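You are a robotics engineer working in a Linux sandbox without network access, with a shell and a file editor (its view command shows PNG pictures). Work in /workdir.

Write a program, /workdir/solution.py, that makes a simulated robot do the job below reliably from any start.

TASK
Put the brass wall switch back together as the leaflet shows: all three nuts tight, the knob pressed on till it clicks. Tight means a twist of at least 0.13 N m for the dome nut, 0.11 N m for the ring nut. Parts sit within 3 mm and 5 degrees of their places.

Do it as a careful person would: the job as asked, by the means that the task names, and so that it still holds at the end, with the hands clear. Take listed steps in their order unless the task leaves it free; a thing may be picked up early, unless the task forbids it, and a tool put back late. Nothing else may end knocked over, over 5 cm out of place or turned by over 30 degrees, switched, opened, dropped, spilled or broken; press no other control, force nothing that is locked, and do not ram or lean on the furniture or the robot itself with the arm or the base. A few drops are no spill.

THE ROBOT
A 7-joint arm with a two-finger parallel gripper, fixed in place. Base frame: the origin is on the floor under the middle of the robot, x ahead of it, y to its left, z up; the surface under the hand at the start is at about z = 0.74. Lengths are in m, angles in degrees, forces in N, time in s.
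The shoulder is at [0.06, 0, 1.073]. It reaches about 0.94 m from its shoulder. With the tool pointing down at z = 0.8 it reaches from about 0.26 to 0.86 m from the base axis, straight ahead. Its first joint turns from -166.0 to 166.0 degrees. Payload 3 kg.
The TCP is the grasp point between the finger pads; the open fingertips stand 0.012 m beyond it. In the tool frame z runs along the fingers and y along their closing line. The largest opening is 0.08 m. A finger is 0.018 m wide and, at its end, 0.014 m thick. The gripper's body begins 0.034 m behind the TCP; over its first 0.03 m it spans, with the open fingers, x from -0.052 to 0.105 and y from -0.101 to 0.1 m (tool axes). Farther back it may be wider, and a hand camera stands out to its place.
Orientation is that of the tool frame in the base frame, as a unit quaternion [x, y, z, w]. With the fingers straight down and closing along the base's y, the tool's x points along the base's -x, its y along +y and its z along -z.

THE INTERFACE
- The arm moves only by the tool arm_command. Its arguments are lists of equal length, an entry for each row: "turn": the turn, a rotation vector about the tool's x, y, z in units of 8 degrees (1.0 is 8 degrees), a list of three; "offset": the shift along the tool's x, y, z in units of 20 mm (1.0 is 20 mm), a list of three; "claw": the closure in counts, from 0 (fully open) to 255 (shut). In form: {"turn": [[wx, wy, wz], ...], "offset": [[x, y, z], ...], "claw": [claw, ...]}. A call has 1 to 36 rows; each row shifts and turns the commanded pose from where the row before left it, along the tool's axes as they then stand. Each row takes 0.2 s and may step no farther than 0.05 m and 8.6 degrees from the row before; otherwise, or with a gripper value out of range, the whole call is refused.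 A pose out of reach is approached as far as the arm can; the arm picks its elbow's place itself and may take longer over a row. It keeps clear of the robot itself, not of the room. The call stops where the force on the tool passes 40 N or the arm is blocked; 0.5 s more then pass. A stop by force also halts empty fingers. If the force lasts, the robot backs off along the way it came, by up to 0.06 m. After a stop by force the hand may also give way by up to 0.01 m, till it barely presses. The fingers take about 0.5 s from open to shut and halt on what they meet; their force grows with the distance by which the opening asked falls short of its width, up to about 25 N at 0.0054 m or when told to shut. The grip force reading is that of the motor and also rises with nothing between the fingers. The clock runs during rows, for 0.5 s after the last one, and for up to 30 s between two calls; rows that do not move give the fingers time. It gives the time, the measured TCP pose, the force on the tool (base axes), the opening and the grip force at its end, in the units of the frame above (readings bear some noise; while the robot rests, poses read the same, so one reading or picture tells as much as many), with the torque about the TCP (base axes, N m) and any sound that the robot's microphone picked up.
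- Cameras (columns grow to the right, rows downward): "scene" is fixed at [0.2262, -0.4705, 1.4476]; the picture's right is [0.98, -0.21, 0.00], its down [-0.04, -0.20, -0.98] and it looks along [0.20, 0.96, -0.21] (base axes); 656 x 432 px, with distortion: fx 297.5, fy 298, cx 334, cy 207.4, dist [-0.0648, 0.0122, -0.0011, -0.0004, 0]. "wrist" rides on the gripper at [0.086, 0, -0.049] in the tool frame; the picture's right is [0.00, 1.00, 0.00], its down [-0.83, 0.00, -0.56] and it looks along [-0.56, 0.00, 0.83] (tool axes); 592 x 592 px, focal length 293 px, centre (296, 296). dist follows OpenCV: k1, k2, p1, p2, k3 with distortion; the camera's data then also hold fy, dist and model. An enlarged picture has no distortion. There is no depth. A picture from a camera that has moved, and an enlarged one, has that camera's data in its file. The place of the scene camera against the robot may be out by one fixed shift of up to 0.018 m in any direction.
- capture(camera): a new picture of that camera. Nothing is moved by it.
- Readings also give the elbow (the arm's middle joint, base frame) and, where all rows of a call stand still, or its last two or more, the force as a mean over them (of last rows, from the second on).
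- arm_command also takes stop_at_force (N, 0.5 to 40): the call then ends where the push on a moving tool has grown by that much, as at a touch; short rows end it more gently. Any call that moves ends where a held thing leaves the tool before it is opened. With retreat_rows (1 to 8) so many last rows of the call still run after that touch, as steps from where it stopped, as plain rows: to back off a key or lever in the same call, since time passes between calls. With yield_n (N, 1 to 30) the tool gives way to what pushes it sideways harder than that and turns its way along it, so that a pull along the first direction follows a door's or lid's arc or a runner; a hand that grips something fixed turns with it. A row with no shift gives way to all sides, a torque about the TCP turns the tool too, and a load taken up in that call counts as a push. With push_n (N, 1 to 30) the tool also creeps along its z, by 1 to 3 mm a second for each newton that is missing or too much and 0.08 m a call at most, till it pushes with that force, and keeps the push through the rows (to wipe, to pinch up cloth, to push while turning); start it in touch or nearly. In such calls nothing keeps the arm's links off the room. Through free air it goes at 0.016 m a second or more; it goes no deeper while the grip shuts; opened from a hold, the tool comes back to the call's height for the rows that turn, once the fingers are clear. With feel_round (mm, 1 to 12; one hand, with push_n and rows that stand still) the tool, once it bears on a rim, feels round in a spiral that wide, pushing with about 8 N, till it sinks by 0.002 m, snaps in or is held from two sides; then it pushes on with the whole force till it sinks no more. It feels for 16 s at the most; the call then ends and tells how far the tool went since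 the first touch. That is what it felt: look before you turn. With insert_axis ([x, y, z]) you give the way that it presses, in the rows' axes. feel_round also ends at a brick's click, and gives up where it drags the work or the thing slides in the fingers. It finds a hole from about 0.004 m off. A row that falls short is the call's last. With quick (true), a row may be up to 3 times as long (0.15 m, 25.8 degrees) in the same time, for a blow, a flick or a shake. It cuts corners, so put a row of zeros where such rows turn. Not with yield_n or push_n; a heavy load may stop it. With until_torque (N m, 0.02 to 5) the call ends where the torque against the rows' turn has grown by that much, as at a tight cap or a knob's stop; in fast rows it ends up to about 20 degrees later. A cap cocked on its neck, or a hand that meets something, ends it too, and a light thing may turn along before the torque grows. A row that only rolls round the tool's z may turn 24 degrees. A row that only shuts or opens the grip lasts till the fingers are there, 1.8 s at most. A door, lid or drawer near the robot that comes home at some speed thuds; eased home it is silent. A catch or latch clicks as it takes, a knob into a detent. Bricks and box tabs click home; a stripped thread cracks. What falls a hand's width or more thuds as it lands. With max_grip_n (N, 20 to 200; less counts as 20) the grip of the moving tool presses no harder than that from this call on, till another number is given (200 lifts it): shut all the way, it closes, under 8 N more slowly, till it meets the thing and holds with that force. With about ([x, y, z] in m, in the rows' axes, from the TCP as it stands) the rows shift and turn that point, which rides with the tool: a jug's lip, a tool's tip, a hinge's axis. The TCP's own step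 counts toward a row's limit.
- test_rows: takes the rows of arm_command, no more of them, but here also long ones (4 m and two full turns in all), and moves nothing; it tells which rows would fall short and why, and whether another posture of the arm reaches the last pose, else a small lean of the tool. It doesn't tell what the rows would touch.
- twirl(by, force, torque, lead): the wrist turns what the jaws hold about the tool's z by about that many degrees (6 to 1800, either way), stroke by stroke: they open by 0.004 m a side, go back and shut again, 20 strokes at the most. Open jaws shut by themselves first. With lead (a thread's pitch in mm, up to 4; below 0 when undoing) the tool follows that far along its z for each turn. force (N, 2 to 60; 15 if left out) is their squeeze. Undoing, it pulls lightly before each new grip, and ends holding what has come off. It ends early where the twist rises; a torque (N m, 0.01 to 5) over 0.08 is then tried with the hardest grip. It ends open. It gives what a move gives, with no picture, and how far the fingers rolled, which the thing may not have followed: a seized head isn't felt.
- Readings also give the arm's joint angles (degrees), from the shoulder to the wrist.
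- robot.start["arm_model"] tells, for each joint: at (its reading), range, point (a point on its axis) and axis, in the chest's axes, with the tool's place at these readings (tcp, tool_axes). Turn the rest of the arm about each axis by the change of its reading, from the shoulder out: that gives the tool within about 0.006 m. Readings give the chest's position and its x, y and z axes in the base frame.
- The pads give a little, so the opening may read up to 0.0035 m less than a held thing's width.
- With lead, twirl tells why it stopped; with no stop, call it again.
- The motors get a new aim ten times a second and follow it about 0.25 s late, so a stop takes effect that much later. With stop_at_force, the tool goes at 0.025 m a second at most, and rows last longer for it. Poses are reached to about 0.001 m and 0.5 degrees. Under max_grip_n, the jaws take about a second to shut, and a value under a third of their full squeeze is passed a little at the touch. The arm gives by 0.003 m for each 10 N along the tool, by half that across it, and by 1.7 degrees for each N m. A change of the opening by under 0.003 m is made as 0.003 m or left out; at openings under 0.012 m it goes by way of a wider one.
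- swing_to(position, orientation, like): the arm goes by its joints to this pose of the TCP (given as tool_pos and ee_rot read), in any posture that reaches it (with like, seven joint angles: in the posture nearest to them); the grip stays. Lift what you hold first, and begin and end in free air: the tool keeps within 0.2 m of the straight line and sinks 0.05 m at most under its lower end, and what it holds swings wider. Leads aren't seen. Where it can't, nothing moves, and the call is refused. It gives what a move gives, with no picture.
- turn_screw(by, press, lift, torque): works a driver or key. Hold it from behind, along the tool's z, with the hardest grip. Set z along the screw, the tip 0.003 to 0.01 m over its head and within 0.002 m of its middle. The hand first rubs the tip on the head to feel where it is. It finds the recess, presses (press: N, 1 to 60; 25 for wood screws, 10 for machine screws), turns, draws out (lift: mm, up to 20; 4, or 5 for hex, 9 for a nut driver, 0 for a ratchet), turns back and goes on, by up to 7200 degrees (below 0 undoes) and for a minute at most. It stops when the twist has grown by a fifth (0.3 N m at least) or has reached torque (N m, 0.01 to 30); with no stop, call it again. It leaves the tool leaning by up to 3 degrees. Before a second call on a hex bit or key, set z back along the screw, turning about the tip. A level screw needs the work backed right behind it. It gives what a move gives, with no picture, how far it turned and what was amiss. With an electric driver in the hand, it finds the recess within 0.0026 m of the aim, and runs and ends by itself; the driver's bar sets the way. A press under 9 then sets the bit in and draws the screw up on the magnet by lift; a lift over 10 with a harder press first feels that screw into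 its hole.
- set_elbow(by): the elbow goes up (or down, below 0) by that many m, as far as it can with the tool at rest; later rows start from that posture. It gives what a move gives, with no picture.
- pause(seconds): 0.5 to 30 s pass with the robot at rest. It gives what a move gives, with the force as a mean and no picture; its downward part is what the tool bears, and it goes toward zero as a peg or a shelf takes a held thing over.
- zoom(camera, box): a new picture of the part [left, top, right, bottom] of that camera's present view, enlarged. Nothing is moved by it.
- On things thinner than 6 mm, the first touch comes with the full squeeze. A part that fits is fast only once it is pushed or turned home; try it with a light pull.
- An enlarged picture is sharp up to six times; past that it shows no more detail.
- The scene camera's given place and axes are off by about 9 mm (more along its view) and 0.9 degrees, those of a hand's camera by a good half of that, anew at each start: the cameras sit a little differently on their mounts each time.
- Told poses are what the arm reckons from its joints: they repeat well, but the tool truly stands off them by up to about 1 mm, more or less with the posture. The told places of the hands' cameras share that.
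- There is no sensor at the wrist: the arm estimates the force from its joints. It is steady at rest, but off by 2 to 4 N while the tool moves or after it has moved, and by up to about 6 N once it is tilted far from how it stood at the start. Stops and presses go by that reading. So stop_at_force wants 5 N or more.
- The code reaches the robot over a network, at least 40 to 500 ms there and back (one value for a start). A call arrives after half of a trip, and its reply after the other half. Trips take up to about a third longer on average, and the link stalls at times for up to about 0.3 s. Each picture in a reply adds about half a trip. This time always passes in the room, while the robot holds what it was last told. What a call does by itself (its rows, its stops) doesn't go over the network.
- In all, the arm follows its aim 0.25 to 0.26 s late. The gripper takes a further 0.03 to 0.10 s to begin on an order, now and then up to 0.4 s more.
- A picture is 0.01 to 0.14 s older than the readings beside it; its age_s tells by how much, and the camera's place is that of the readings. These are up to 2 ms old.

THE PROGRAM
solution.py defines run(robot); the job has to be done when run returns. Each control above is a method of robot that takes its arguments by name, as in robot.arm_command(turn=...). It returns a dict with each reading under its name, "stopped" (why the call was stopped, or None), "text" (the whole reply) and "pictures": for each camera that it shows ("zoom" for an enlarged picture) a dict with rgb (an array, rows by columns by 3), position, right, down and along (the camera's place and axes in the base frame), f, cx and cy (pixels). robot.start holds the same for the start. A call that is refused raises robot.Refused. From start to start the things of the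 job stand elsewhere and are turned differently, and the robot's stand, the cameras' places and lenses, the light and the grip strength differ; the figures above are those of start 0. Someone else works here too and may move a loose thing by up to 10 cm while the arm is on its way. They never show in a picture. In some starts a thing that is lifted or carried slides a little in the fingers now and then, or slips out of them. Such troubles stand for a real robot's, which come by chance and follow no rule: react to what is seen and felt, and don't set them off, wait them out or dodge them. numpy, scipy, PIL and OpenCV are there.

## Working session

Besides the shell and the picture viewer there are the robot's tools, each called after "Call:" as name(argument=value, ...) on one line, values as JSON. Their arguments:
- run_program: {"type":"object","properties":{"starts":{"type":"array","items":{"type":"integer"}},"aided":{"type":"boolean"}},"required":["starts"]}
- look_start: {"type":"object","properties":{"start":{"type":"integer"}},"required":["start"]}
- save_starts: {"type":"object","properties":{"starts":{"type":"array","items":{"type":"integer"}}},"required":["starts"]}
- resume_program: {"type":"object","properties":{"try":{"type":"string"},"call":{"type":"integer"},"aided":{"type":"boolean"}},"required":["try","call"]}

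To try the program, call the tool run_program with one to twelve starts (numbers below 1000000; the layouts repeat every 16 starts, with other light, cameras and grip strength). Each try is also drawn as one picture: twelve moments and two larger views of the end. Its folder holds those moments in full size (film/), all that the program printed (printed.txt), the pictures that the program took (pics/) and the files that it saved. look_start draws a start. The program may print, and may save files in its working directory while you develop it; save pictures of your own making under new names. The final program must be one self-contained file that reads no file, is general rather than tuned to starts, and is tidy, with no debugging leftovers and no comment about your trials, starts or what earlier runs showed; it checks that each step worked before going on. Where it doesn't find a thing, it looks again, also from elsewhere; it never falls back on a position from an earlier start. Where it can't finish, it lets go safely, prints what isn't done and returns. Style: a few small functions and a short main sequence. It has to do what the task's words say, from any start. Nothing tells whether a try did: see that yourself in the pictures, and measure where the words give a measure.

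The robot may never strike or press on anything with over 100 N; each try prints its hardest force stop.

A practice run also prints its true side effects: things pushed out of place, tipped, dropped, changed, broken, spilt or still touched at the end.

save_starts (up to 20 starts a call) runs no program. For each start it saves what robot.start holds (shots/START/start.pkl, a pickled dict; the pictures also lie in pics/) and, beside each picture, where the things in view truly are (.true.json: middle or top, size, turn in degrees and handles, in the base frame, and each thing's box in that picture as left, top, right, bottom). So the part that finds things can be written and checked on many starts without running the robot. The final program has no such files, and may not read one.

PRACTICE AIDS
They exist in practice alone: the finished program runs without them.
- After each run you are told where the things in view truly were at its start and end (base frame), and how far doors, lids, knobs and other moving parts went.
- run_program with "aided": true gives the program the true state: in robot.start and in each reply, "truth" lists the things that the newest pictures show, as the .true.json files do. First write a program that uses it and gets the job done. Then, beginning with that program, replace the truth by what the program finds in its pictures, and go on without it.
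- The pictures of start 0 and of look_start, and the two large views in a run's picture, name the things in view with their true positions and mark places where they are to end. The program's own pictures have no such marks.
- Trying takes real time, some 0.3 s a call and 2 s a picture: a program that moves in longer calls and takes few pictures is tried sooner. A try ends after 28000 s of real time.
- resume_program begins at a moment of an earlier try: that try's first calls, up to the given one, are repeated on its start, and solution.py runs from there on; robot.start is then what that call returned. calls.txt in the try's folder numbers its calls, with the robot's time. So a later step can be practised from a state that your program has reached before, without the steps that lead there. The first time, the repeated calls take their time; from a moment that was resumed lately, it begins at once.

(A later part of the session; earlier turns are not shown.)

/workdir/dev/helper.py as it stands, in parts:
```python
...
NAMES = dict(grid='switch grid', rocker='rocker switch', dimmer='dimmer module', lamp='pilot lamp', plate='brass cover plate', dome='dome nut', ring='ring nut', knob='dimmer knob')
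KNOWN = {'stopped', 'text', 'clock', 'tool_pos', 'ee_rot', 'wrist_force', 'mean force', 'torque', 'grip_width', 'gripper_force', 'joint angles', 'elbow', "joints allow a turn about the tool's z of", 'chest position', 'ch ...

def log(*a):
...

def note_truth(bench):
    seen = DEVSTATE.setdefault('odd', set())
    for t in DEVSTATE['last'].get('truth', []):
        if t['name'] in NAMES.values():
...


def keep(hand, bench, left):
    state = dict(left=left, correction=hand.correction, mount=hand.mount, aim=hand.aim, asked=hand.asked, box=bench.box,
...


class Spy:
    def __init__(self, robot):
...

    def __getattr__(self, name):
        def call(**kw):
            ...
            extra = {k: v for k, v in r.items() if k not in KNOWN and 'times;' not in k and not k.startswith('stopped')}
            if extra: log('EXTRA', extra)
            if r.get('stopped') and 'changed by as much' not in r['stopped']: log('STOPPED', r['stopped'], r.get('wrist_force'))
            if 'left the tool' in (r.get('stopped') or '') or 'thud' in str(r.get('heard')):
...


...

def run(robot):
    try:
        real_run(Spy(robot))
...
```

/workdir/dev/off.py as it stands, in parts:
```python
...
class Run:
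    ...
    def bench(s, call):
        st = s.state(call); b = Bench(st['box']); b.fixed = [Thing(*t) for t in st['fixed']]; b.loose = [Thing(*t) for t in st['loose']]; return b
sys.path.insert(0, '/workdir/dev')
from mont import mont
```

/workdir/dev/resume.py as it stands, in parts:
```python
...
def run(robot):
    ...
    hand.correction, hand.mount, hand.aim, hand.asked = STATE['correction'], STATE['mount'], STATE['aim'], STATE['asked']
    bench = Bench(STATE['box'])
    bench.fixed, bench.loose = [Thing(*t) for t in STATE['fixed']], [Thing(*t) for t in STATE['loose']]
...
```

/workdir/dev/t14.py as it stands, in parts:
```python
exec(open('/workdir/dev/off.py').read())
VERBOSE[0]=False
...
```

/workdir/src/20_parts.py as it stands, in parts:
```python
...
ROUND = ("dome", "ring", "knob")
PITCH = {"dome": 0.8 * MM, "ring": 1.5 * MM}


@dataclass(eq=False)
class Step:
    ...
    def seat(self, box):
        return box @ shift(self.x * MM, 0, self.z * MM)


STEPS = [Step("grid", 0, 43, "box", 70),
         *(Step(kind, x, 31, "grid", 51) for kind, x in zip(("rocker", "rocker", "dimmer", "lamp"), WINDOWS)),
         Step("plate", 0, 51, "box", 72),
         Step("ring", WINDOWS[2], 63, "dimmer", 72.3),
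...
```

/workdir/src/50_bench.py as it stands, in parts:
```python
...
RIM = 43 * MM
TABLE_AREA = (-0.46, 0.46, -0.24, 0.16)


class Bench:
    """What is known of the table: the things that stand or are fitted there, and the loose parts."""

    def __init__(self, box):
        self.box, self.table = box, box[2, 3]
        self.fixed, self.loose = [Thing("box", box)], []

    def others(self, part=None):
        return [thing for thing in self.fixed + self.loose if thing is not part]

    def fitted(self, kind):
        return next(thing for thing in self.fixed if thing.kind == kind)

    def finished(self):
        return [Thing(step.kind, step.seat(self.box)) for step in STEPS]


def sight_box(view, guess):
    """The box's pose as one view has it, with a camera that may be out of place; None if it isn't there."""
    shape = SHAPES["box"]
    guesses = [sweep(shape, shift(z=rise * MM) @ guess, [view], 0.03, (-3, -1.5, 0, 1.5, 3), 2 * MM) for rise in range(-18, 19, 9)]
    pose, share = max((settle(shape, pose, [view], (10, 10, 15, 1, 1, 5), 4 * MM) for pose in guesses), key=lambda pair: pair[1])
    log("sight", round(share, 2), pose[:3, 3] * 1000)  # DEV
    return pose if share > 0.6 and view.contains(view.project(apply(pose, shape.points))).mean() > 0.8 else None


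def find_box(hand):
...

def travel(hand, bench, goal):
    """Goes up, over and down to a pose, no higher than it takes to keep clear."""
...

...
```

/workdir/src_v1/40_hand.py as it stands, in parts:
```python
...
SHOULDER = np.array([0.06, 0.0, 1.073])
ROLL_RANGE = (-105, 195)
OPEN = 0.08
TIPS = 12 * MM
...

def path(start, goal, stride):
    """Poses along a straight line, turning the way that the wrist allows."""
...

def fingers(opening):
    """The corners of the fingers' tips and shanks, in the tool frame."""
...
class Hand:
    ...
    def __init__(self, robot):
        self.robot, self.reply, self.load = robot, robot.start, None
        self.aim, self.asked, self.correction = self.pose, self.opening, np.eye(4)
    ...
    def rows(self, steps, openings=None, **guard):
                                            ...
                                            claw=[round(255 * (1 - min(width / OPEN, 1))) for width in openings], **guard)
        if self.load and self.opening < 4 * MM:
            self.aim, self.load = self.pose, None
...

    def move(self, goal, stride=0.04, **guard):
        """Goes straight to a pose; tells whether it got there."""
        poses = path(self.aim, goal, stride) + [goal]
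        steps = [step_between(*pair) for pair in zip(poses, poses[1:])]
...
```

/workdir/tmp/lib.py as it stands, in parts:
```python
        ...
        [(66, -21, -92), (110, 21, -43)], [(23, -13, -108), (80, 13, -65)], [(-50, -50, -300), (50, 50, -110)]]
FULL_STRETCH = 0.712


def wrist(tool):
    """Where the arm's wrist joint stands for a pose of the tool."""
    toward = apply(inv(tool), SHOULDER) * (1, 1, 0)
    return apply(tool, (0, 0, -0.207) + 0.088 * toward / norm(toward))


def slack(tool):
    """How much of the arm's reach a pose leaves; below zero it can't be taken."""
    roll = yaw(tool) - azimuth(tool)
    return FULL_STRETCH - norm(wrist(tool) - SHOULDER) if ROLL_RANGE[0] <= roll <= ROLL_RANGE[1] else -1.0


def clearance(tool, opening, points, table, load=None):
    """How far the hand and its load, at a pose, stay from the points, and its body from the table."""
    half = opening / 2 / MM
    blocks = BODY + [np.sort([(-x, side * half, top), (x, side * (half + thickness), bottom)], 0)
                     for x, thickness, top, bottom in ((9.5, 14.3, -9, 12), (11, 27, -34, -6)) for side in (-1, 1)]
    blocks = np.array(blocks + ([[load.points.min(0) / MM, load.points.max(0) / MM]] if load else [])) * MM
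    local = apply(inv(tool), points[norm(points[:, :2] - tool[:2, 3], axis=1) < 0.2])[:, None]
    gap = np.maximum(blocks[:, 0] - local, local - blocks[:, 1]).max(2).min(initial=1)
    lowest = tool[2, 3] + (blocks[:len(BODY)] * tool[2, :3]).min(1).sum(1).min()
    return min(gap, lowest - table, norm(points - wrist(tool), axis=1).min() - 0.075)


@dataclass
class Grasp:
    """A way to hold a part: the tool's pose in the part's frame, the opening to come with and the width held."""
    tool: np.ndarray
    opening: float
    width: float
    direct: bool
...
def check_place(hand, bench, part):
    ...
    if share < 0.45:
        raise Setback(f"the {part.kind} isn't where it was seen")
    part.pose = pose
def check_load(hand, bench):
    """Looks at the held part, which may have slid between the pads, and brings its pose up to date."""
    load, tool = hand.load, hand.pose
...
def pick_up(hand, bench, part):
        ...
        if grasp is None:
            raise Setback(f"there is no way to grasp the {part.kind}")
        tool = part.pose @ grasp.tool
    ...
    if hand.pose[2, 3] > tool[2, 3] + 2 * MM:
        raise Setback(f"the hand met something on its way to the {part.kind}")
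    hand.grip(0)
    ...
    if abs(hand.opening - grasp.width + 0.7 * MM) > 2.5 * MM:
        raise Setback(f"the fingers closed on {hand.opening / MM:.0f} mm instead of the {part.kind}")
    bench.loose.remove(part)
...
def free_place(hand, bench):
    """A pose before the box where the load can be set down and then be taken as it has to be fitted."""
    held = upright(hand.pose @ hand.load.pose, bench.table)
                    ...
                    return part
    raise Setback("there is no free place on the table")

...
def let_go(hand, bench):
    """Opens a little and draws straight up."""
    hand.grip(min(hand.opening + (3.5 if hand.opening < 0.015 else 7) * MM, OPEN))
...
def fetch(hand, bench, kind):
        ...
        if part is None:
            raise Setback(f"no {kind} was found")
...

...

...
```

View /workdir/tmp/a.png

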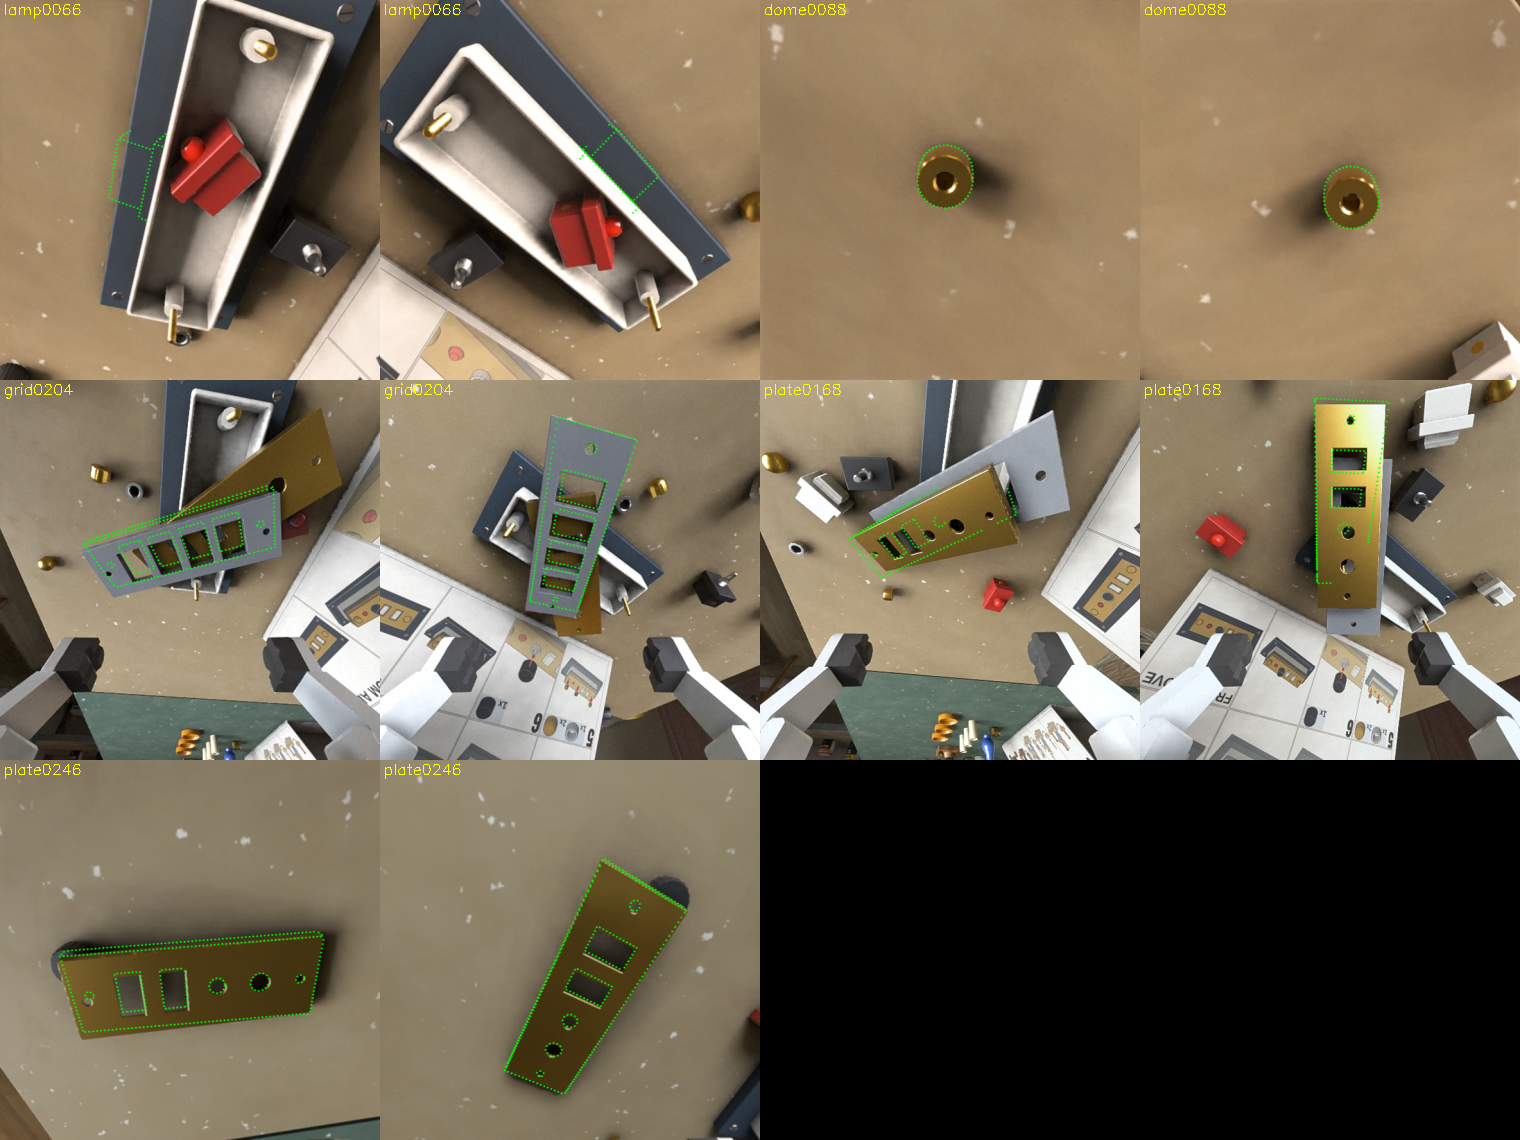

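```bash
cd /workdir; python - <<'EOF'
def sub(f, a, b, n=1):
    s=open(f).read(); assert a in s, (f, a); open(f,'w').write(s.replace(a,b,n))
sub('src/20_parts.py','''PITCH = {"dome": 0.8 * MM, "ring": 1.5 * MM}
''','''PITCH = {"dome": 0.8 * MM, "ring": 1.5 * MM}
TWIST = {"dome": 0.13, "ring": 0.11}
''')
sub('src/20_parts.py','''        return box @ shift(self.x * MM, 0, self.z * MM)
''','''        return box @ shift(self.x * MM, 0, self.z * MM)

    def rest(self, box):
        """Where the part comes to lie when it is put on: for a nut, that is the start of the thread."""
        return box @ shift(self.x * MM, 0, (self.entry if self.kind in PITCH else self.z) * MM)
''')
s=open('src/40_hand.py').read()
i=s.index('def path('); j=s.index('def fingers(')
s=s[:i]+'''def wrist(tool):
    """Where the arm's wrist joint stands for a pose of the tool."""
    toward = apply(inv(tool), SHOULDER) * (1, 1, 0)
    return apply(tool, (0, 0, -0.207) + 0.088 * toward / norm(toward))


def slack(tool):
    """How far a pose is from the outer and the inner end of the arm's reach; below zero it can't be taken."""
    stretch, folded = norm(wrist(tool) - SHOULDER), 0.33 + 0.08 * norm(tool[:2, 2])
    return min(FULL_STRETCH - stretch, stretch - folded) if ROLL_RANGE[0] <= yaw(tool) - azimuth(tool) <= ROLL_RANGE[1] else -1.0


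def within_reach(tool, margin):
    """A pose drawn toward the shoulder as far as the arm's length asks."""
    excess = max(norm(wrist(tool) - SHOULDER) + margin - FULL_STRETCH, 0)
    return shift(*turn(z=azimuth(tool))[:3, 0] * -excess) @ tool


def path(start, goal, stride):
    """Poses along a straight line, turning the way that the wrist allows and drawn in where a turn needs more reach."""
    roll, way = yaw(goal) - yaw(start), (goal - start)[:3, 3]
    lean = step_between(turn(z=roll) @ start, goal)[3:]
    poses = [start]
    for share in np.linspace(0, 1, int(max(norm(way) / stride, (norm(lean) + abs(roll)) / 8)) + 2)[1:-1]:
        pose = shift(*start[:3, 3] + way * share) @ turn(z=roll * share) @ shift(*-start[:3, 3]) @ start @ turn(*lean * share)
        poses.append(within_reach(pose, min(share, 1 - share) * abs(roll) * 0.3 * MM))
    return poses + [goal]


'''+s[j:]
s=s.replace('ROLL_RANGE = (-105, 195)\n','FULL_STRETCH = 0.712\nROLL_RANGE = (-105, 195)\n')
s=s.replace('self.robot, self.reply, self.load = robot, robot.start, None','self.robot, self.reply, self.load, self.heard = robot, robot.start, None, ""')
s=s.replace('''        if self.load and self.opening < 4 * MM:''','''        self.heard += str(self.reply.get("heard", ""))
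        if self.load and self.opening < 4 * MM:''')
s=s.replace('stride=0.04','stride=0.03').replace('poses = path(self.aim, goal, stride) + [goal]','poses = path(self.aim, goal, stride) + [goal]')
open('src/40_hand.py','w').write(s)
EOF
cat > src/45_room.py <<'EOF'
# The gripper's body, its camera and the wrist with a margin, as blocks in the tool frame (low and high corner).
BODY = MM * np.array([[(-26, -104, -60), (26, 104, -31)], [(-35, -107, -165), (35, 107, -57)],
                      [(-57, -25, -88), (-23, 25, -40)], [(66, -21, -92), (110, 21, -43)],
                      [(23, -13, -108), (80, 13, -65)], [(-50, -50, -300), (50, 50, -110)]])
LEANS = range(-40, 49, 8)


def hand_blocks(opening, load=None):
    """The body, the fingers at an opening and the load, as blocks in the tool frame."""
    half = opening / 2 / MM
    blocks = [MM * np.sort([(-x, side * half, top), (x, side * (half + thickness), bottom)], 0)
              for x, thickness, top, bottom in ((9.5, 14.3, -9, 12), (11, 27, -34, -6)) for side in (-1, 1)]
    return np.array([*BODY, *blocks] + ([[load.points.min(0), load.points.max(0)]] if load else []))


def lowest(tool, blocks):
    return tool[2, 3] + (blocks * tool[2, :3]).min(1).sum(1).min()


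def clearance(tool, blocks, points):
    """How far the blocks and the wrist stay from the points, at a pose of the tool."""
    local = apply(inv(tool), points[norm(points[:, :2] - tool[:2, 3], axis=1) < 0.2])[:, None]
    gap = np.maximum(blocks[:, 0] - local, local - blocks[:, 1]).max(2).min(initial=1)
    return min(gap, norm(points - wrist(tool), axis=1).min() - 0.075)


@dataclass
class Grasp:
    """A way to hold a part: the tool's pose in the part's frame, the width held, the opening to come with, whether
    the part can be fitted from it, and what speaks against it."""
    tool: np.ndarray
    width: float
    opening: float
    direct: bool
    cost: float
    note: tuple = ()  # DEV


def pinch(frame, lean):
    """The tool over a frame, closing along its y and leaning, with the low corner of the fingertips at its height."""
    tool = DOWN @ turn(y=lean)
    low = np.array([-np.sign(lean) * 9 * MM, 0, TIPS])
    return frame @ shift(-tool[0, :3] @ (low * (0.4, 0, 0.8)), 0, -tool[2, :3] @ low) @ tool


def holds(kind):
    """Each hold of a standing part: where along it (mm), the closing line's turn from its y, the width held, the
    spare opening and the height of the fingertips (mm), and whether the part can be fitted from this hold."""
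    if kind in STRIPS:
        bar, width, tips = (0, 8, 1.7) if kind == "grid" else (-31, 13.6, 2.5)
        return ([(x, angle, 58, 10, tips, True) for x in (0, -15, 15, -30, 30) for angle in (0, 180)]
                + [(bar, angle, width, 16.5 - width, 2, False) for angle in (90, 270)])
    if kind in ROUND:
        width, tips = {"dome": (17.7, 4), "ring": (17.5, 2.5), "knob": (26.8, 6)}[kind]
        return [(0, angle, width, spare, tips, True) for angle in range(0, 360, 15) for spare in (8, 4.5)]
    return [(0, angle, 42 if angle % 180 == 0 else 27, 8, 21.5, angle % 180 == 0) for angle in range(0, 360, 90)]


def standing_grasps(part):
    for x, angle, width, spare, tips, direct in holds(part.kind):
        for lean in LEANS:
            yield Grasp(pinch(shift(x * MM, 0, tips * MM) @ turn(z=angle), lean), width * MM, (width + spare) * MM,
                        direct and not lean, abs(lean) / 10 + abs(x) / 10 + max(8 - spare, 0) / 1.5,
                        (x, angle, lean, spare),  # DEV
                        )


def lying_grasps(part):
    """Grasps of a part that has fallen over. The best lean so that it can be set down most nearly upright."""
    height = part.shape.points[:, 2].max()
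    waist = shift(z={"dome": 4.5, "ring": 4, "knob": 9}.get(part.kind, 24) * MM)
    spin = np.degrees(np.arctan2(part.pose[2, 1], part.pose[2, 0])) * (part.kind in ROUND)
    lines = [(waist @ turn(z=spin + angle), width * MM, spare) for _, angle, width, spare, *_ in holds(part.kind)]
    lines += [(shift(z=height / 2) @ turn(x=angle), height, 8) for angle in (90, -90) if part.kind != "dimmer"]
    for frame, width, spare in lines:
        up = (part.pose @ frame)[2]
        for lean in range(-32, 53, 4) if abs(up[1]) < 0.35 else ():
            tool = pinch(frame @ turn(y=np.degrees(np.arctan2(up[0], up[2]))) @ shift(z=-6 * MM), lean)
            left = min(tilt(DOWN @ turn(y=back) @ inv(tool)) for back in range(-24, 45, 4))
            yield Grasp(tool, width, width + spare * MM, False, left / 4 + 10 * abs(up[1]) + (8 - spare) / 1.5,
                        ("lying", round(width * 1000), lean, round(left)),  # DEV
                        )


def best_grasp(part, things, table):
    """The grasp of a part that has most room and reach to spare, and its merit; one to fit it from comes first."""
    points, best = points_of(thing for thing in things if thing is not part), (None, -np.inf)
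    for grasp in lying_grasps(part) if tilt(part.pose) > 35 and part.kind not in STRIPS else standing_grasps(part):
        tool, blocks = part.pose @ grasp.tool, hand_blocks(grasp.opening)
        most = 8 + min(slack(tool) / MM, 30) / 6 - grasp.cost + 6 * grasp.direct
        if slack(tool) > 0 and most > best[1] and lowest(tool, blocks) > table + 0.8 * MM:
            room = min(clearance(tool, blocks, points), lowest(tool, BODY) - table + 2 * MM) / MM
            merit = most - 2.2 * max(5 - room, 0) - 0.3 * max(10 - room, 0)
            if room > 0.8 and merit > best[1]:
                best = grasp, merit
                grasp.note += (round(room, 1), round(slack(tool) / MM))  # DEV
    return best
EOF
cat >> src/37_fallen.py <<'EOF'


def appraise(kind, pose, views, ground):
    """Fits a part freely; gives its pose and how well the views bear it out, less if it would hang in the air."""
    pose, share = settle(SHAPES[kind], pose, views, (3, 3, 3, 8, 8, 0.01 if kind in ROUND else 8), 2 * MM)
    points = Thing(kind, pose).points
    return pose, share - 0.1 * np.clip((points[:, 2] - ground.under(points)).min() / MM - 1.5, 0, 3)
EOF
python - <<'EOF'
s=open('/workdir/src/50_bench.py').read()
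i=s.index('class Bench:'); j=s.index('def sight_box(')
s=s[:i]+'''class Bench:
    """What is known of the table: the box and the leaflet, the parts on their seats by step, and the loose parts."""

    def __init__(self, box):
        self.box, self.table = box, box[2, 3]
        self.standing, self.seated, self.loose = [Thing("box", box)], {}, []
        self.handled, self.done = set(), []

    @property
    def fixed(self):
        return self.standing + list(self.seated.values())

    def others(self, part=None):
        return [thing for thing in self.fixed + self.loose if thing is not part]

    def finished(self):
        return [Thing(step.kind, step.seat(self.box)) for step in STEPS]

    def stands(self, part):
        return tilt(part.pose) < 4 and abs(part.pose[2, 3] - self.table) < 3 * MM

    def merit(self, part, things):
        return best_grasp(part, things, self.table)[1]


'''+s[j:]
i=s.index('def travel(')
s=s[:i].rstrip()+'\n'
s=s.replace('TABLE_AREA = (-0.46, 0.46, -0.24, 0.16)\n','')
open('/workdir/src/50_bench.py','w').write(s)
EOF
cat > src/55_survey.py <<'EOF'
HEADROOM = 58 * MM
TABLE_AREA = (-0.46, 0.46, -0.26, 0.16)


def travel(hand, bench, goal):
    """Goes up, over and down to a pose, no higher than it takes to keep clear, and gently with a load."""
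    points, blocks = points_of(bench.others()), hand_blocks(hand.opening, hand.load)
    for height in bench.table + np.arange(0.07, 0.31, 0.01):
        start, end = (raised(pose, max(pose[2, 3], height)) for pose in (hand.aim, goal))
        if all(lowest(pose, blocks) > bench.table + HEADROOM and clearance(pose, blocks, points) > 5 * MM
               for pose in path(start, end, 0.02)):
            break
    for pose in (start, end, goal):
        if norm(step_between(hand.aim, pose)) > 1 and not hand.move(pose, 0.015 if hand.load else 0.03):
            raise Setback("the arm didn't get where it was sent")


def views_from(hand, bench, tools, points=None):
    hand.grip(OPEN)
    for tool in tools:
        travel(hand, bench, within_reach(tool, 0.015))
        yield hand.look(points)
        note_truth(bench)  # DEV


def examine(hand, bench, kind, place, span):
    """Looks from three sides for a part that may lie in any way within a span of a place. Gives its pose and how
    well the views bear it out."""
    shape, ground = SHAPES[kind], Ground(bench.others(), bench.table)
    width = 2 * span / MM + np.ptp(shape.points, axis=0).max() / MM + 30
    tools = [tool_at(place @ shift(0, -0.02, 0.17), roll) for roll in (-75, 45, 165)]
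    views = list(views_from(hand, bench, tools, apply(place, np.vstack([circle(width, 0), circle(width, 60)]))))
    stash("examine", views, kind=kind, place=place, span=span, box=bench.box, things=[(t.kind, t.pose) for t in bench.others()])  # DEV
    poses = list(rough_poses(kind, place, span, views, ground))
    poses += [prop_up(shape, pose, views) for pose in poses]
    seats = [step.rest(bench.box) for step in STEPS if step.kind == kind and step not in bench.seated]
    poses += [seat for seat in seats if norm((seat - place)[:2, 3]) < span]
    for view in views:
        view.blockers += solids_of(bench.others())
    pose, share = max((appraise(kind, pose, views, ground) for pose in poses), key=lambda pair: pair[1])
    log("examine", kind, round(share, 2), step_between(bench.box, pose)[:3], round(tilt(pose)), truth(kind, pose)); draw(views[1], [(kind, pose)], "examine")  # DEV
    return upright(pose, bench.table) if bench.stands(Thing(kind, pose)) else pose, share


def find_fallen(hand, bench, kind, spots):
    """The pose of a part that may have fallen, or None. It is sought where its colour shows, then on the box."""
    extra = 0.02 * (kind in STRIPS)
    places = [(spot, 0.02 + extra, 0.15) for spot, likeness in spots[:3] if likeness > 0.15]
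    best = None, 0.5
    for place, span, credit in places + [(bench.box @ shift(x), 0.056, 0) for x in (0, -0.07, 0.07)]:
        pose, share = examine(hand, bench, kind, place, span)
        best = max(best, (pose, share + credit * (share > 0.45)), key=lambda pair: pair[1])
        if best[1] > 0.7:
            break
    return best[0]


def find_standing(kind, spots, views):
    """The pose of a part that stands at one of the spots, or None."""
    pose, share, colour = None, 0, 0
    for spot, likeness in spots:
        if likeness > max(share * colour * 1.2, 0.2):
            pose, share, colour = max((pose, share, colour), (*pin_down(kind, spot, views), likeness), key=lambda entry: entry[1] * entry[2])
    log("survey", kind, round(share, 2), round(colour, 2), share and truth(kind, pose))  # DEV
    return pose if share > 0.4 else None


def find_leaflet(views, box):
    pose, share = pin_down("leaflet", box @ shift(y=0.135), views, np.arange(-4, 4.1, 0.8))
    log("leaflet", step_between(box, pose)[[0, 1, 5]], round(share, 2))  # DEV
    if share < 0.4:
        raise Setback("the leaflet wasn't found")
    return Thing("leaflet", pose)


def survey(hand, bench):
    """Looks over the table for the leaflet and the parts that are still wanted, the largest first. Those that aren't
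    seen standing, and those of a kind that the hand has touched, are then sought from close by."""
    stations = [(-0.25, -0.06, -90), (0, -0.09, 0), (-0.25, -0.06, 90), (0, 0, 180), (0.25, -0.06, 90), (0.25, -0.06, -90)]
    views = list(views_from(hand, bench, [tool_at(bench.box @ shift(x, y, 0.29), roll) for x, y, roll in stations]))
    bench.loose, taken = [], [bench.standing[0].crate(3)]
    for view in views:
        view.blockers += bench.standing[0].solids[:2] + [part.solids[0] for part in bench.seated.values()]
    bench.standing[1:] = [find_leaflet(views, bench.box)]
    taken.append(bench.standing[1].points)
    for view in views:
        view.blockers += bench.standing[1].solids
    wanted = sorted((step.kind for step in STEPS if step not in bench.seated), key=list(COLOURS).index)
    for closely in (False, True):
        for kind in [kind for kind in wanted if closely or kind not in bench.handled]:
            spots = colour_spots(kind, views, bench.box, TABLE_AREA, 6, taken)
            pose = find_fallen(hand, bench, kind, spots) if closely else find_standing(kind, spots, views)
            if pose is not None:
                wanted.remove(kind)
                bench.loose.append(Thing(kind, pose))
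                taken.append(bench.loose[-1].crate(2))
                for view in views:
                    view.blockers.append(half_spaces(taken[-1]))
EOF
cat > src/60_handling.py <<'EOF'
HOVER = 0.135


def check_place(hand, bench, part):
    """Looks closely at a standing part and brings its pose up to date."""
    view = hand.look(part.crate(22), solids_of(bench.fixed))
    pose, share = pin_down(part.kind, part.pose, [view])
    log("check", part.kind, round(share, 2), step_between(part.pose, pose)[[0, 1, 5]]); draw(view, [(part.kind, pose)], "check")  # DEV
    if share < 0.45:
        raise Setback(f"the {part.kind} isn't where it was seen")
    part.pose = pose


def check_load(hand, bench):
    """Looks at the held part, which may have slid between the pads, and brings its pose up to date."""
    load, tool = hand.load, hand.pose
    held = Thing(load.kind, tool @ load.pose)
    view = hand.look(held.crate(6), solids_of(bench.fixed))
    along_pads = abs(load.pose[1, :3]) < 0.7
    freedom = np.where(along_pads, (1, 1, 0.3), 0.3).tolist() + np.where(along_pads, 0.3, 1).tolist()
    pose, share = settle(held.shape, held.pose, [view], freedom, MM)
    log("load", load.kind, round(share, 2), step_between(held.pose, pose), hand.opening, truth(load.kind, pose)); draw(view, [(load.kind, pose)], "load")  # DEV
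    if share < 0.45:
        slid = sweep(held.shape, held.pose, [view], 0.008, np.arange(-20, 21, 2), 0.5 * MM, tool @ turn(x=90))
        slid, more = settle(held.shape, slid, [view], np.multiply(freedom, 3), MM)
        log("slid", round(more, 2), step_between(held.pose, slid)); draw(view, [(load.kind, slid)], "slid")  # DEV
        pose = slid if more > share else pose
    load.pose = inv(tool) @ pose


def go_over(hand, bench, part):
    """Brings the hand over a part, turned for its best grasp; gives that grasp."""
    grasp, merit = best_grasp(part, bench.others(), bench.table)
    if grasp is None:
        raise Setback(f"there is no way to grasp the {part.kind}")
    log("grasp", part.kind, grasp.note, round(merit, 1), truth(part.kind, part.pose))  # DEV
    travel(hand, bench, raised(part.pose @ grasp.tool, part.points[:, 2].min() + HOVER))
    return grasp


def descend(hand, goal, stride):
    """Goes down to a pose and stops at a touch; tries once more, since the force reading wavers."""
    return any(hand.move(goal, stride, stop_at_force=8) for _ in range(2))


def pick_up(hand, bench, part):
    """Takes a loose part; tells whether it can be fitted from this grasp."""
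    bench.handled.add(part.kind)
    grasp = go_over(hand, bench, part)
    if bench.stands(part):
        hand.grip(OPEN)
        check_place(hand, bench, part)
        grasp = go_over(hand, bench, part)
    tool = part.pose @ grasp.tool
    hand.grip(grasp.opening)
    hand.move(raised(tool, hand.aim[2, 3] - 0.03))
    if descend(hand, shift(z=0.022) @ tool, 0.005):
        descend(hand, tool, 0.002)
    log("down", step_between(tool, hand.pose), hand.reply["stopped"] or "")  # DEV
    if hand.pose[2, 3] > tool[2, 3] + 2 * MM:
        raise Setback(f"the hand met something on its way to the {part.kind}")
    hand.grip(0)
    log("width", hand.opening, hand.reply["gripper_force"])  # DEV
    if abs(hand.opening - grasp.width + 0.7 * MM) > 2.5 * MM:
        raise Setback(f"the fingers closed on {hand.opening / MM:.0f} mm instead of the {part.kind}")
    bench.loose.remove(part)
    hand.load = Thing(part.kind, inv(grasp.tool))
    hand.load.pose[[0, 2], 3] = (inv(hand.pose) @ part.pose)[[0, 2], 3]
    hand.move(shift(z=0.004) @ hand.aim, 0.002)
    return grasp.direct


def landing(hand):
    """The tool's pose over a top at which the load comes down on it, as nearly upright as the hand's body allows."""
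    blocks = hand_blocks(hand.opening + 0.007)
    for lean in np.linspace(np.degrees(np.arctan2(hand.load.pose[0, 2], -hand.load.pose[2, 2])), 0, 90):
        tool = DOWN @ turn(y=lean)
        points = apply(tool, hand.load.points)
        top = min(points[:, 2].min(), lowest(tool, blocks[len(BODY):]) - MM)
        if lowest(tool, BODY) > top:
            break
    return shift(*-(points.min(0) + points.max(0))[:2] / 2, -top) @ tool


def free_place(hand, bench):
    """A place before the box where the load can be set down and then be taken as it has to be fitted."""
    things, down = bench.others() + bench.finished(), landing(hand)
    points, blocks = points_of(things), hand_blocks(hand.opening + 0.01, hand.load)
    spots = apply(bench.box, lattice(np.arange(-0.32, 0.33, 0.02), np.arange(-0.17, -0.04, 0.02), 0).reshape(-1, 3))
    for room, merit in ((20 * MM, 17), (10 * MM, 15), (4 * MM, 10)):
        for spot in sorted(spots, key=lambda spot: norm(spot - hand.pose[:3, 3])):
            for angle in sorted(range(-150, 181, 30), key=abs):
                place = shift(*spot) @ turn(z=yaw(hand.pose) + angle)
                part = Thing(hand.load.kind, upright(place @ down @ hand.load.pose, bench.table))
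                if (slack(place @ down) > 0.02 and apply(inv(bench.box), part.points)[:, 1].min() > -0.215
                        and clearance(place @ down, blocks, points) > room and bench.merit(part, things) > merit):
                    return place
    raise Setback("there is no free place on the table")


def let_go(hand, bench):
    """Opens a little and draws straight up."""
    hand.grip(min(hand.opening + (3.5 if hand.opening < 0.015 else 7) * MM, OPEN))
    hand.move(raised(hand.aim, max(hand.aim[2, 3], bench.table + HOVER)))


def set_down(hand, bench):
    """Puts the load on a free place. One that couldn't be turned quite upright is let fall into its balance and
    looked at."""
    place, kind = free_place(hand, bench), hand.load.kind
    travel(hand, bench, shift(z=0.045) @ place @ landing(hand))
    check_load(hand, bench)
    goal = place @ landing(hand)
    part = Thing(kind, goal @ hand.load.pose)
    log("set down", kind, step_between(bench.box, place)[[0, 1, 5]], "lean", round(180 - tilt(goal)), "tilt", round(tilt(part.pose)), "gap", (part.points[:, 2].min() - bench.table) * 1000)  # DEV
    if descend(hand, shift(z=0.005) @ goal, 0.004):
        hand.move(shift(z=-MM) @ goal, 0.0012, stop_at_force=6)
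    let_go(hand, bench)
    if not bench.stands(part):
        part.pose, share = examine(hand, bench, kind, shift(*place[:3, 3]) @ turn(z=heading(bench.box)), 0.02)
        if share < 0.45:
            raise Setback(f"the {kind} isn't where it was put")
    bench.loose.append(Thing(kind, upright(part.pose, bench.table)) if bench.stands(part) else part)


def take(hand, bench, part):
    """Picks up a part, or else the neighbour that is in its way; tells whether the part can now be fitted."""
    first = part
    if bench.merit(part, bench.others()) < min(bench.merit(part, bench.fixed) - 4, 3):
        first = max((other for other in bench.loose if other is not part),
                    key=lambda other: (bench.merit(other, bench.others()) > -np.inf, bench.merit(part, bench.others(other))))
    return pick_up(hand, bench, first) and first is part


def hemmed_in(bench, part):
    """Whether the assembly will leave too little room for the hand by the time that a part is wanted."""
    later = bench.fixed + bench.finished()[:[step.kind for step in STEPS].index(part.kind)]
    return bench.merit(part, later) < min(bench.merit(part, bench.others()) - 1, 6)


def clear_the_way(hand, bench):
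    """Stands fallen parts up on free places, and moves there those that would be hemmed in."""
    for _ in range(10):
        part = next((part for part in bench.loose if not bench.stands(part) or hemmed_in(bench, part)), None)
        if part is None:
            return
        take(hand, bench, part)
        set_down(hand, bench)
    raise Setback(f"the {part.kind} couldn't be stood on a free place")


def fetch(hand, bench, kind):
    """Takes a part of this kind so that it can be fitted; one that stands awkwardly is first moved."""
    for _ in range(4):
        parts = [part for part in bench.loose if part.kind == kind]
        if not parts:
            raise Setback(f"no {kind} was found")
        if take(hand, bench, max(parts, key=lambda part: bench.merit(part, bench.others()))):
            return
        set_down(hand, bench)
    raise Setback(f"the {kind} couldn't be taken upright")
EOF
cat > src/70_fitting.py <<'EOF'
OVER = 88 * MM
FULL_TURN = (186, -94)
NUT_OPENING = 23.5 * MM


def holding_at(hand, seat):
    """The tool's pose that has the load on its seat, turned as suits the wrist."""
    kind = hand.load.kind
    angles = range(0, 360, 2) if kind in ROUND else [0] if kind == "plate" else [0, 180]
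    tools = [seat @ turn(z=angle) @ inv(hand.load.pose) for angle in angles]
    return min(tools, key=lambda tool: abs(yaw(tool) - azimuth(tool) - (FULL_TURN[0] if kind in PITCH else 90)))


def line_up(hand, bench, step):
    """Brings the load over its seat and looks at it and at its guide; gives the seat as it is seen from there."""
    seat, guide = step.rest(bench.box), next(thing for thing in bench.fixed if thing.kind == step.guide)
    travel(hand, bench, holding_at(hand, raised(seat, bench.table + OVER)))
    check_load(hand, bench)
    held = Thing(hand.load.kind, hand.pose @ hand.load.pose)
    view = hand.look(guide.crate(2), solids_of(thing for thing in bench.fixed + [held] if thing is not guide))
    pose, share = settle(guide.shape, guide.pose, [view], (1, 1, 0.2, 0.05, 0.05, 0.3), 1.2 * MM)
    log("refit", guide.kind, round(share, 2), step_between(guide.pose, pose), truth(guide.kind, pose)); draw(view, [(guide.kind, pose)], "refit")  # DEV
    pose = pose if share > 0.3 else guide.pose
    if step.guide == "box" or step.guide == "grid":
        return upright(pose @ turn(z=180 * (abs(wrap(heading(pose) - heading(seat))) > 90)), seat[2, 3]) @ shift(step.x * MM)
    return upright(pose, seat[2, 3])


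def is_home(hand, seat):
    if hand.load.kind == "knob":
        return "snap" in hand.heard
    return (hand.pose @ hand.load.pose)[2, 3] < seat[2, 3] + 1.3 * MM


def bring_home(hand, bench, step):
    """Lowers the load onto its seat, and feels round where it bears on an edge. The knob is pressed till it clicks."""
    for _ in range(3):
        seat = line_up(hand, bench, step)
        goal, hand.heard = holding_at(hand, seat), ""
        hand.move(raised(goal, hand.aim[2, 3]))
        hand.move(shift(z=bench.table + (step.entry + 4) * MM - seat[2, 3]) @ goal, 0.003, stop_at_force=8)
        hand.move(shift(z=-3 * MM) @ goal, 0.0012, stop_at_force=5 if step.kind in ROUND else 7)
        log("lower", step_between(goal, hand.pose), hand.reply["wrist_force"], bool(hand.reply["stopped"]))  # DEV
        for _ in range(2):
            if not is_home(hand, seat):
                hand.rows([np.zeros(6)] * 10, push_n=30 if step.kind == "knob" else 8, feel_round=3)
                hand.aim = hand.pose
                log("felt", step_between(goal, hand.pose), hand.heard, truth(step.kind, hand.pose @ hand.load.pose))  # DEV
        if is_home(hand, seat):
            return
    raise Setback(f"the {step.kind} wouldn't go onto its seat")


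def start_thread(hand):
    """Gives the held nut its first turn."""
    nut, sweep = shift(*(hand.aim @ hand.load.pose)[:3, 3]), np.ptp(FULL_TURN)
    sink = PITCH[hand.load.kind] * sweep / 360 + 0.5 * MM
    poses = [nut @ shift(z=-sink * share) @ turn(z=-sweep * share) @ inv(nut) @ hand.aim for share in np.linspace(0, 1, 36)]
    hand.rows([step_between(*pair) for pair in zip(poses, poses[1:])])
    hand.aim = hand.pose
    log("started", hand.reply["wrist_force"], hand.reply["stopped"] or "", truth(hand.load.kind, hand.pose @ hand.load.pose))  # DEV


def put_on(hand, bench, step):
    fetch(hand, bench, step.kind)
    bring_home(hand, bench, step)
    if step.kind in PITCH:
        start_thread(hand)
    pose = hand.pose @ hand.load.pose
    bench.seated[step] = Thing(step.kind, upright(pose, max(pose[2, 3], step.seat(bench.box)[2, 3])))
    let_go(hand, bench)


def inspect(hand, bench, step, most):
    """Looks at a part on the box from two sides, brings its pose up to date and tells how high over its seat it
    stands. If it stands higher than it may, or aside, it counts as loose again."""
    part, seat, roll = bench.seated[step], step.seat(bench.box), yaw(hand.aim) - azimuth(hand.aim)
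    views = [hand.look(part.crate(6), solids_of(bench.others(part)))]
    hand.move(tool_at(hand.aim, roll + (90 if roll < 45 else -90)))
    views.append(hand.look(part.crate(6), solids_of(bench.others(part))))
    part.pose, share = settle(part.shape, part.pose, views, (1, 1, 2) + ((0.01,) * 3 if part.kind in ROUND else (2,) * 3), 2 * MM)
    log("inspect", part.kind, round(share, 2), step_between(seat, part.pose), truth(part.kind, part.pose)); draw(views[1], [(part.kind, part.pose)], "inspect")  # DEV
    off = (part.pose - seat)[:3, 3]
    if share < 0.3 or norm(off[:2]) > 3.5 * MM or off[2] > most or tilt(part.pose) > 4:
        del bench.seated[step]
        raise Setback(f"the {part.kind} isn't seen in its place")
    return off[2]


def strokes(hand, start, sweep, count):
    """Turns a nut stroke by stroke, from a pose of the tool through an angle."""
    rows = int(np.ceil(sweep / 23.5))
    forth, rest = [(0, 0, 0, 0, 0, sweep / rows)] * rows, [np.zeros(6)]
    for pose in (raised(start, hand.aim[2, 3]), start):
        hand.move(pose)
    for number in range(count):
        back = list(-np.array(forth)) + rest if number else []
        if not hand.rows(back + rest + forth + 2 * rest, [NUT_OPENING] * len(back) + [0] * (rows + 2) + [NUT_OPENING]):
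            raise Setback("the hand was stopped in turning a nut")
    hand.aim = start @ turn(z=sweep)


def resists(hand, start, twist):
    """Whether a nut holds against a twist."""
    hand.move(start)
    hand.grip(0)
    stopped = not hand.rows([(0, 0, 0, 0, 0, 4)] * 7, until_torque=twist)
    hand.aim = hand.pose
    hand.grip(NUT_OPENING)
    return stopped


def run_down(hand, bench, step):
    """Runs a nut nearly down by long strokes, with the fingertips over the switches."""
    nut, sink = bench.seated[step], PITCH[step.kind] * np.ptp(FULL_TURN) / 360
    for _ in range(5):
        hand.move(raised(hand.aim, bench.table + 0.11))
        left = inspect(hand, bench, step, 0.012) - (2 if step.kind == "ring" else 0.6) * MM
        count = min(round(left / sink), 4)
        if count < 1:
            return
        tips = max(nut.pose[2, 3] + 1.5 * MM, bench.table + 0.0708)
        strokes(hand, tool_at(raised(nut.pose, tips + TIPS), FULL_TURN[0]), np.ptp(FULL_TURN), count)
        nut.pose = shift(z=-count * sink) @ nut.pose


def tighten(hand, bench, step):
    """Runs a nut down, then turns it by short strokes between the switches till it has twice held the twist."""
    nut, seat = bench.seated[step], step.seat(bench.box)
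    travel(hand, bench, tool_at(raised(seat, bench.table + 0.11), FULL_TURN[1]))
    hand.grip(NUT_OPENING)
    run_down(hand, bench, step)
    start = tool_at(raised(nut.pose, seat[2, 3] + 2.5 * MM + TIPS), wrap(heading(bench.box) + 180 - azimuth(seat)) + 28)
    held = 0
    for _ in range(10):
        strokes(hand, start, 56, 3)
        held += resists(hand, start, 1.15 * TWIST[step.kind])
        log("resists", held, truth(nut.kind, nut.pose))  # DEV
        if held == 2:
            break
    let_go(hand, bench)
    nut.pose = raised(nut.pose, seat[2, 3])
    inspect(hand, bench, step, 2.5 * MM)
    if held < 2:
        raise Setback(f"the {step.kind} nut doesn't get tight")
EOF
cat > src/90_main.py <<'EOF'
def free_hand(hand, bench):
    """Puts down what is held, if need be right where the hand is, and draws up."""
    hand.aim = hand.pose
    try:
        if hand.load:
            set_down(hand, bench)
    except Setback:
        if hand.load:
            hand.move(raised(hand.aim, bench.table + TIPS), 0.003, stop_at_force=6)
    let_go(hand, bench)


def assemble(hand, bench):
    """Takes up the work where it stands."""
    survey(hand, bench)
    clear_the_way(hand, bench)
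    for step in STEPS[len(bench.done):]:
        log("=====", step.kind); keep(hand, bench)  # DEV
        if step not in bench.seated:
            put_on(hand, bench, step)
        if step.kind in PITCH:
            tighten(hand, bench, step)
        else:
            inspect(hand, bench, step, 2.5 * MM)
        bench.done.append(step)


def run(robot):
    hand, bench = Hand(robot), None
    for _ in range(8):
        try:
            bench = bench or calibrate(hand)
            assemble(hand, bench)
            break
        except (Setback, robot.Refused) as trouble:
            print("Setback:", trouble)
            log("SETBACK", trouble); bench and keep(hand, bench)  # DEV
            if bench:
                free_hand(hand, bench)
    hand.move(raised(hand.aim, TABLE + 0.25))
    left = [step.kind for step in STEPS[len(bench.done) if bench else 0:]]
    print("Not done: " + ", ".join(left) if left else "The switch is together.")
EOF
python - <<'EOF'
s=open('/workdir/dev/helper.py').read()
i=s.index('def keep('); j=s.index('class Spy')
s=s[:i]+'''def keep(hand, bench):
    state = dict(correction=hand.correction, mount=hand.mount, aim=hand.aim, asked=hand.asked, box=bench.box, load=hand.load and (hand.load.kind, hand.load.pose),
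                 fixed=[(t.kind, t.pose) for t in bench.fixed], loose=[(t.kind, t.pose) for t in bench.loose],
                 handled=bench.handled, done=len(bench.done), f=DEVSTATE['f'])
    pickle.dump(state, open('state_%04d.pkl' % DEVSTATE['calls'], 'wb'))


'''+s[j:]
s=s.replace("            if extra: log('EXTRA', extra)","            extra.pop('the tool went since the first touch', 0)\n            if extra: log('EXTRA', extra)")
s=s.replace("'changed by as much' not in r['stopped']:","'changed by as much' not in r['stopped'] and 'torque grew' not in r['stopped']:")
s=s.replace("def run(robot):\n    try:","def run(robot):\n    try:")
s=s.replace("def note_truth(bench):\n","def note_truth(bench):\n    DEVSTATE['box'] = bench.box\n")
s+='''

def restore(st):
    b = Bench(st['box']); things = [Thing(*t) for t in st['fixed']]
    b.standing = [t for t in things if t.kind in ('box', 'leaflet')]
    b.seated = dict(zip(STEPS, [t for t in things if t.kind not in ('box', 'leaflet')]))
    b.loose = [Thing(*t) for t in st['loose']]; b.handled = st.get('handled', set()); b.done = STEPS[:st.get('done', len(b.seated))]
    return b
'''
open('/workdir/dev/helper.py','w').write(s)
s=open('/workdir/dev/resume.py').read()
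i=s.index("    bench = Bench(STATE"); j=s.index("    try:")
s=s[:i]+"    bench = restore(STATE); hand.load = STATE.get('load') and Thing(*STATE['load'])\n"+s[j:]
open('/workdir/dev/resume.py','w').write(s)
s=open('/workdir/dev/off.py').read()
s=s.replace("b = Bench(st['box']); b.fixed = [Thing(*t) for t in st['fixed']]; b.loose = [Thing(*t) for t in st['loose']]; return b","return restore(st)")
s=s.replace("sys.path.insert(0","_h = open('/workdir/dev/helper.py').read(); exec(_h[_h.index('def restore'):])\nsys.path.insert(0")
open('/workdir/dev/off.py','w').write(s)
EOF
cat > dev/t15.py <<'EOF'
exec(open('/workdir/dev/off.py').read())
exec(open('/workdir/dev/layouts.py').read())
boxes=pickle.load(open('/workdir/tmp/boxes.pkl','rb'))
class FH:
    pass
for s in range(16):
    t0=time.time()
    B=boxes[s]; B=B if isinstance(B,np.ndarray) else B[0]
    b=Bench(upright(B,0.74)); L=layout(s)
    b.standing.append(Thing('leaflet',L[-1][1]@shift(y=-0.069)))
    b.loose=[Thing(*x) for x in L[:-1]]
    out=[]
    def pick_up(hand,bench,part):
        g,m=best_grasp(part,bench.others(),bench.table)
        if g is None: raise Setback('no grasp '+part.kind)
        out.append('%s%s%.0f'%(part.kind,'' if g.direct and m>17 else g.note,m)); bench.loose.remove(part)
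        hand.load=Thing(part.kind,inv(g.tool)); hand.pose=part.pose@g.tool; hand.opening=g.width
        return g.direct
    def set_down(hand,bench):
        p=free_place(hand,bench); part=Thing(hand.load.kind,p@landing(hand)@hand.load.pose); assert bench.stands(part),(tilt(part.pose),part.pose[2,3])
        bench.loose.append(part); out.append('>%s'%step_between(bench.box,p)[:2].round())
    h=FH()
    try:
        clear_the_way(h,b); out.append('||')
        for st in STEPS:
            fetch(h,b,st.kind); b.seated[st]=Thing(st.kind,st.seat(b.box))
    except Setback as e: out.append('FAIL %s'%e)
    print(s,'%.0fs'%(time.time()-t0),' '.join(out))
EOF
python dev/t15.py
```

```text
0 9s || grid19 rocker19 rocker19 dimmer(0, 90, 0, 8, 8.0, 113)12 >[160. -70.] dimmer19 lamp18 plate19 ring(0, 135, -16, 8, 8.4, 136)11 >[160. -50.] ring19 dome19 dome(0, 345, 0, 8, 2.8, 131)12 knob19
1 8s || grid19 rocker(0, 180, 0, 8, 21.4, 8)15 rocker(0, 270, 0, 8, 8.0, 175)12 >[-100. -130.] rocker19 dimmer19 lamp19 plate(0, 0, -24, 10, 13.7, 35)11 >[320. -50.] plate19 ring18 dome19 dome(0, 0, -24, 8, 11.2, 38)11 >[260. -50.] dome19 knob(0, 45, -16, 8, 13.5, 114)11 >[  60. -110.] knob19
2 7s dome19 >[180. -50.] || grid(0, 90, 16, 8.5, 40.6, 35)11 >[-320.  -50.] grid19 rocker19 rocker19 dimmer19 lamp19 plate19 ring19 dome19 dome19 knob19
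3 9s ring(0, 180, 16, 8, 6.8, 45)10 >[-220.  -70.] || grid19 rocker19 rocker(0, 90, 0, 8, 21.5, 191)13 >[-140.  -90.] rocker19 dimmer19 lamp19 plate(-31, 90, -16, 2.9000000000000004, 8.3, 35)4 >[200. -50.] plate18 ring19 dome19 dome19 knob(0, 0, -16, 8, 11.0, 147)11 >[  40. -110.] knob19
4 9s || grid19 rocker19 rocker19 dimmer19 lamp(0, 0, 8, 8, 8.1, 74)12 >[-160.  -50.] lamp19 plate19 ring(0, 225, 16, 8, 6.7, 82)10 >[  60. -130.] ring19 dome19 dome19 knob(0, 0, -16, 8, 33.0, 45)11 >[320. -50.] knob19
5 11s || grid(0, 270, 16, 8.5, 22.1, 26)11 >[-320. -110.] grid18 rocker19 rocker19 dimmer(0, 90, 0, 8, 8.0, 10)9 >[-180.  -50.] dimmer19 lamp(0, 270, 0, 8, 13.0, 175)13 >[ -60. -130.] lamp19 plate(0, 180, 32, 10, 23.2, 32)10 >[320. -50.] plate19 ring(0, 15, -16, 8, 11.3, 33)11 >[180. -50.] ring19 dome(0, 120, -16, 8, 10.3, 42)11 >[160. -50.] dome19 dome(0, 45, -8, 8, 13.9, 20)11 >[-180.  -50.] dome19 knob(0, 225, 24, 8, 15.6, 24)10 >[160. -50.] knob19
6 9s dome(0, 45, 0, 8, 0.9, 69)7 >[ 160. -110.] || grid19 rocker19 rocker19 dimmer(0, 90, -8, 8, 10.2, 33)12 >[-180.  -50.] dimmer19 lamp19 plate19 ring19 dome19 dome19 knob19
7 9s knob19 >[-180.  -50.] || grid19 rocker19 rocker19 dimmer(0, 270, 0, 8, 22.5, 153)13 >[ 100. -130.] dimmer19 lamp19 plate19 ring19 dome19 dome19 knob19
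8 8s || grid(0, 180, -24, 10, 12.9, 22)9 >[-280. -170.] grid19 rocker19 rocker19 dimmer19 lamp18 plate19 ring18 dome19 dome(0, 225, 8, 8, 5.1, 5)7 >[180. -50.] dome19 knob19
9 10s || grid18 rocker19 rocker19 dimmer19 lamp18 plate19 ring19 dome18 dome(0, 45, 16, 8, 3.7, 8)3 >[-180.  -50.] dome19 knob(0, 0, -16, 8, 16.9, 39)11 >[240. -50.] knob19
10 6s || grid19 rocker19 rocker19 dimmer(0, 180, 16, 8, 6.0, 36)10 >[  40. -130.] dimmer19 lamp19 plate(0, 0, 40, 10, 13.5, 12)6 >[320. -90.] plate19 ring(0, 45, -16, 8, 11.5, 151)11 >[ -40. -110.] ring19 dome19 dome19 knob19
11 7s rocker(0, 180, -16, 8, 4.9, 9)6 >[-140. -130.] dimmer(0, 0, 24, 8, 5.9, 21)8 >[  20. -110.] || grid18 rocker19 rocker(0, 90, 0, 8, 11.3, 112)13 >[-120. -130.] rocker19 dimmer19 lamp19 plate(-31, 90, 40, 2.9000000000000004, 13.0, 22)1 >[260. -50.] plate19 ring19 dome19 dome19 knob19
12 16s dimmer18 >[ -20. -130.] ring(0, 30, 0, 8, 1.2, 153)8 >[-180. -130.] || grid19 rocker19 rocker18 dimmer19 lamp19 plate19 ring19 dome19 dome19 knob19
13 8s || grid(0, 0, 0, 10, 46.7, 11)16 rocker19 rocker18 dimmer19 lamp(0, 90, 0, 8, 13.0, 94)13 >[  20. -150.] lamp19 plate19 ring19 dome19 dome18 knob(0, 315, 24, 8, 8.1, 156)10 >[160. -50.] knob19
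14 4s || grid(-15, 0, 0, 10, 22.7, 2)13 rocker19 rocker19 dimmer(0, 270, 0, 8, 16.1, 184)13 >[ -80. -130.] dimmer19 lamp19 plate19 ring19 dome19 dome19 knob19
15 9s || grid19 rocker19 rocker(0, 270, -32, 8, 16.6, 30)10 >[-240.  -50.] rocker19 dimmer(0, 90, 8, 8, 13.8, 19)10 >[200. -70.] dimmer19 lamp19 plate19 ring19 dome19 dome19 knob(0, 225, 40, 8, 5.0, 107)8 >[   0. -110.] knob19
```

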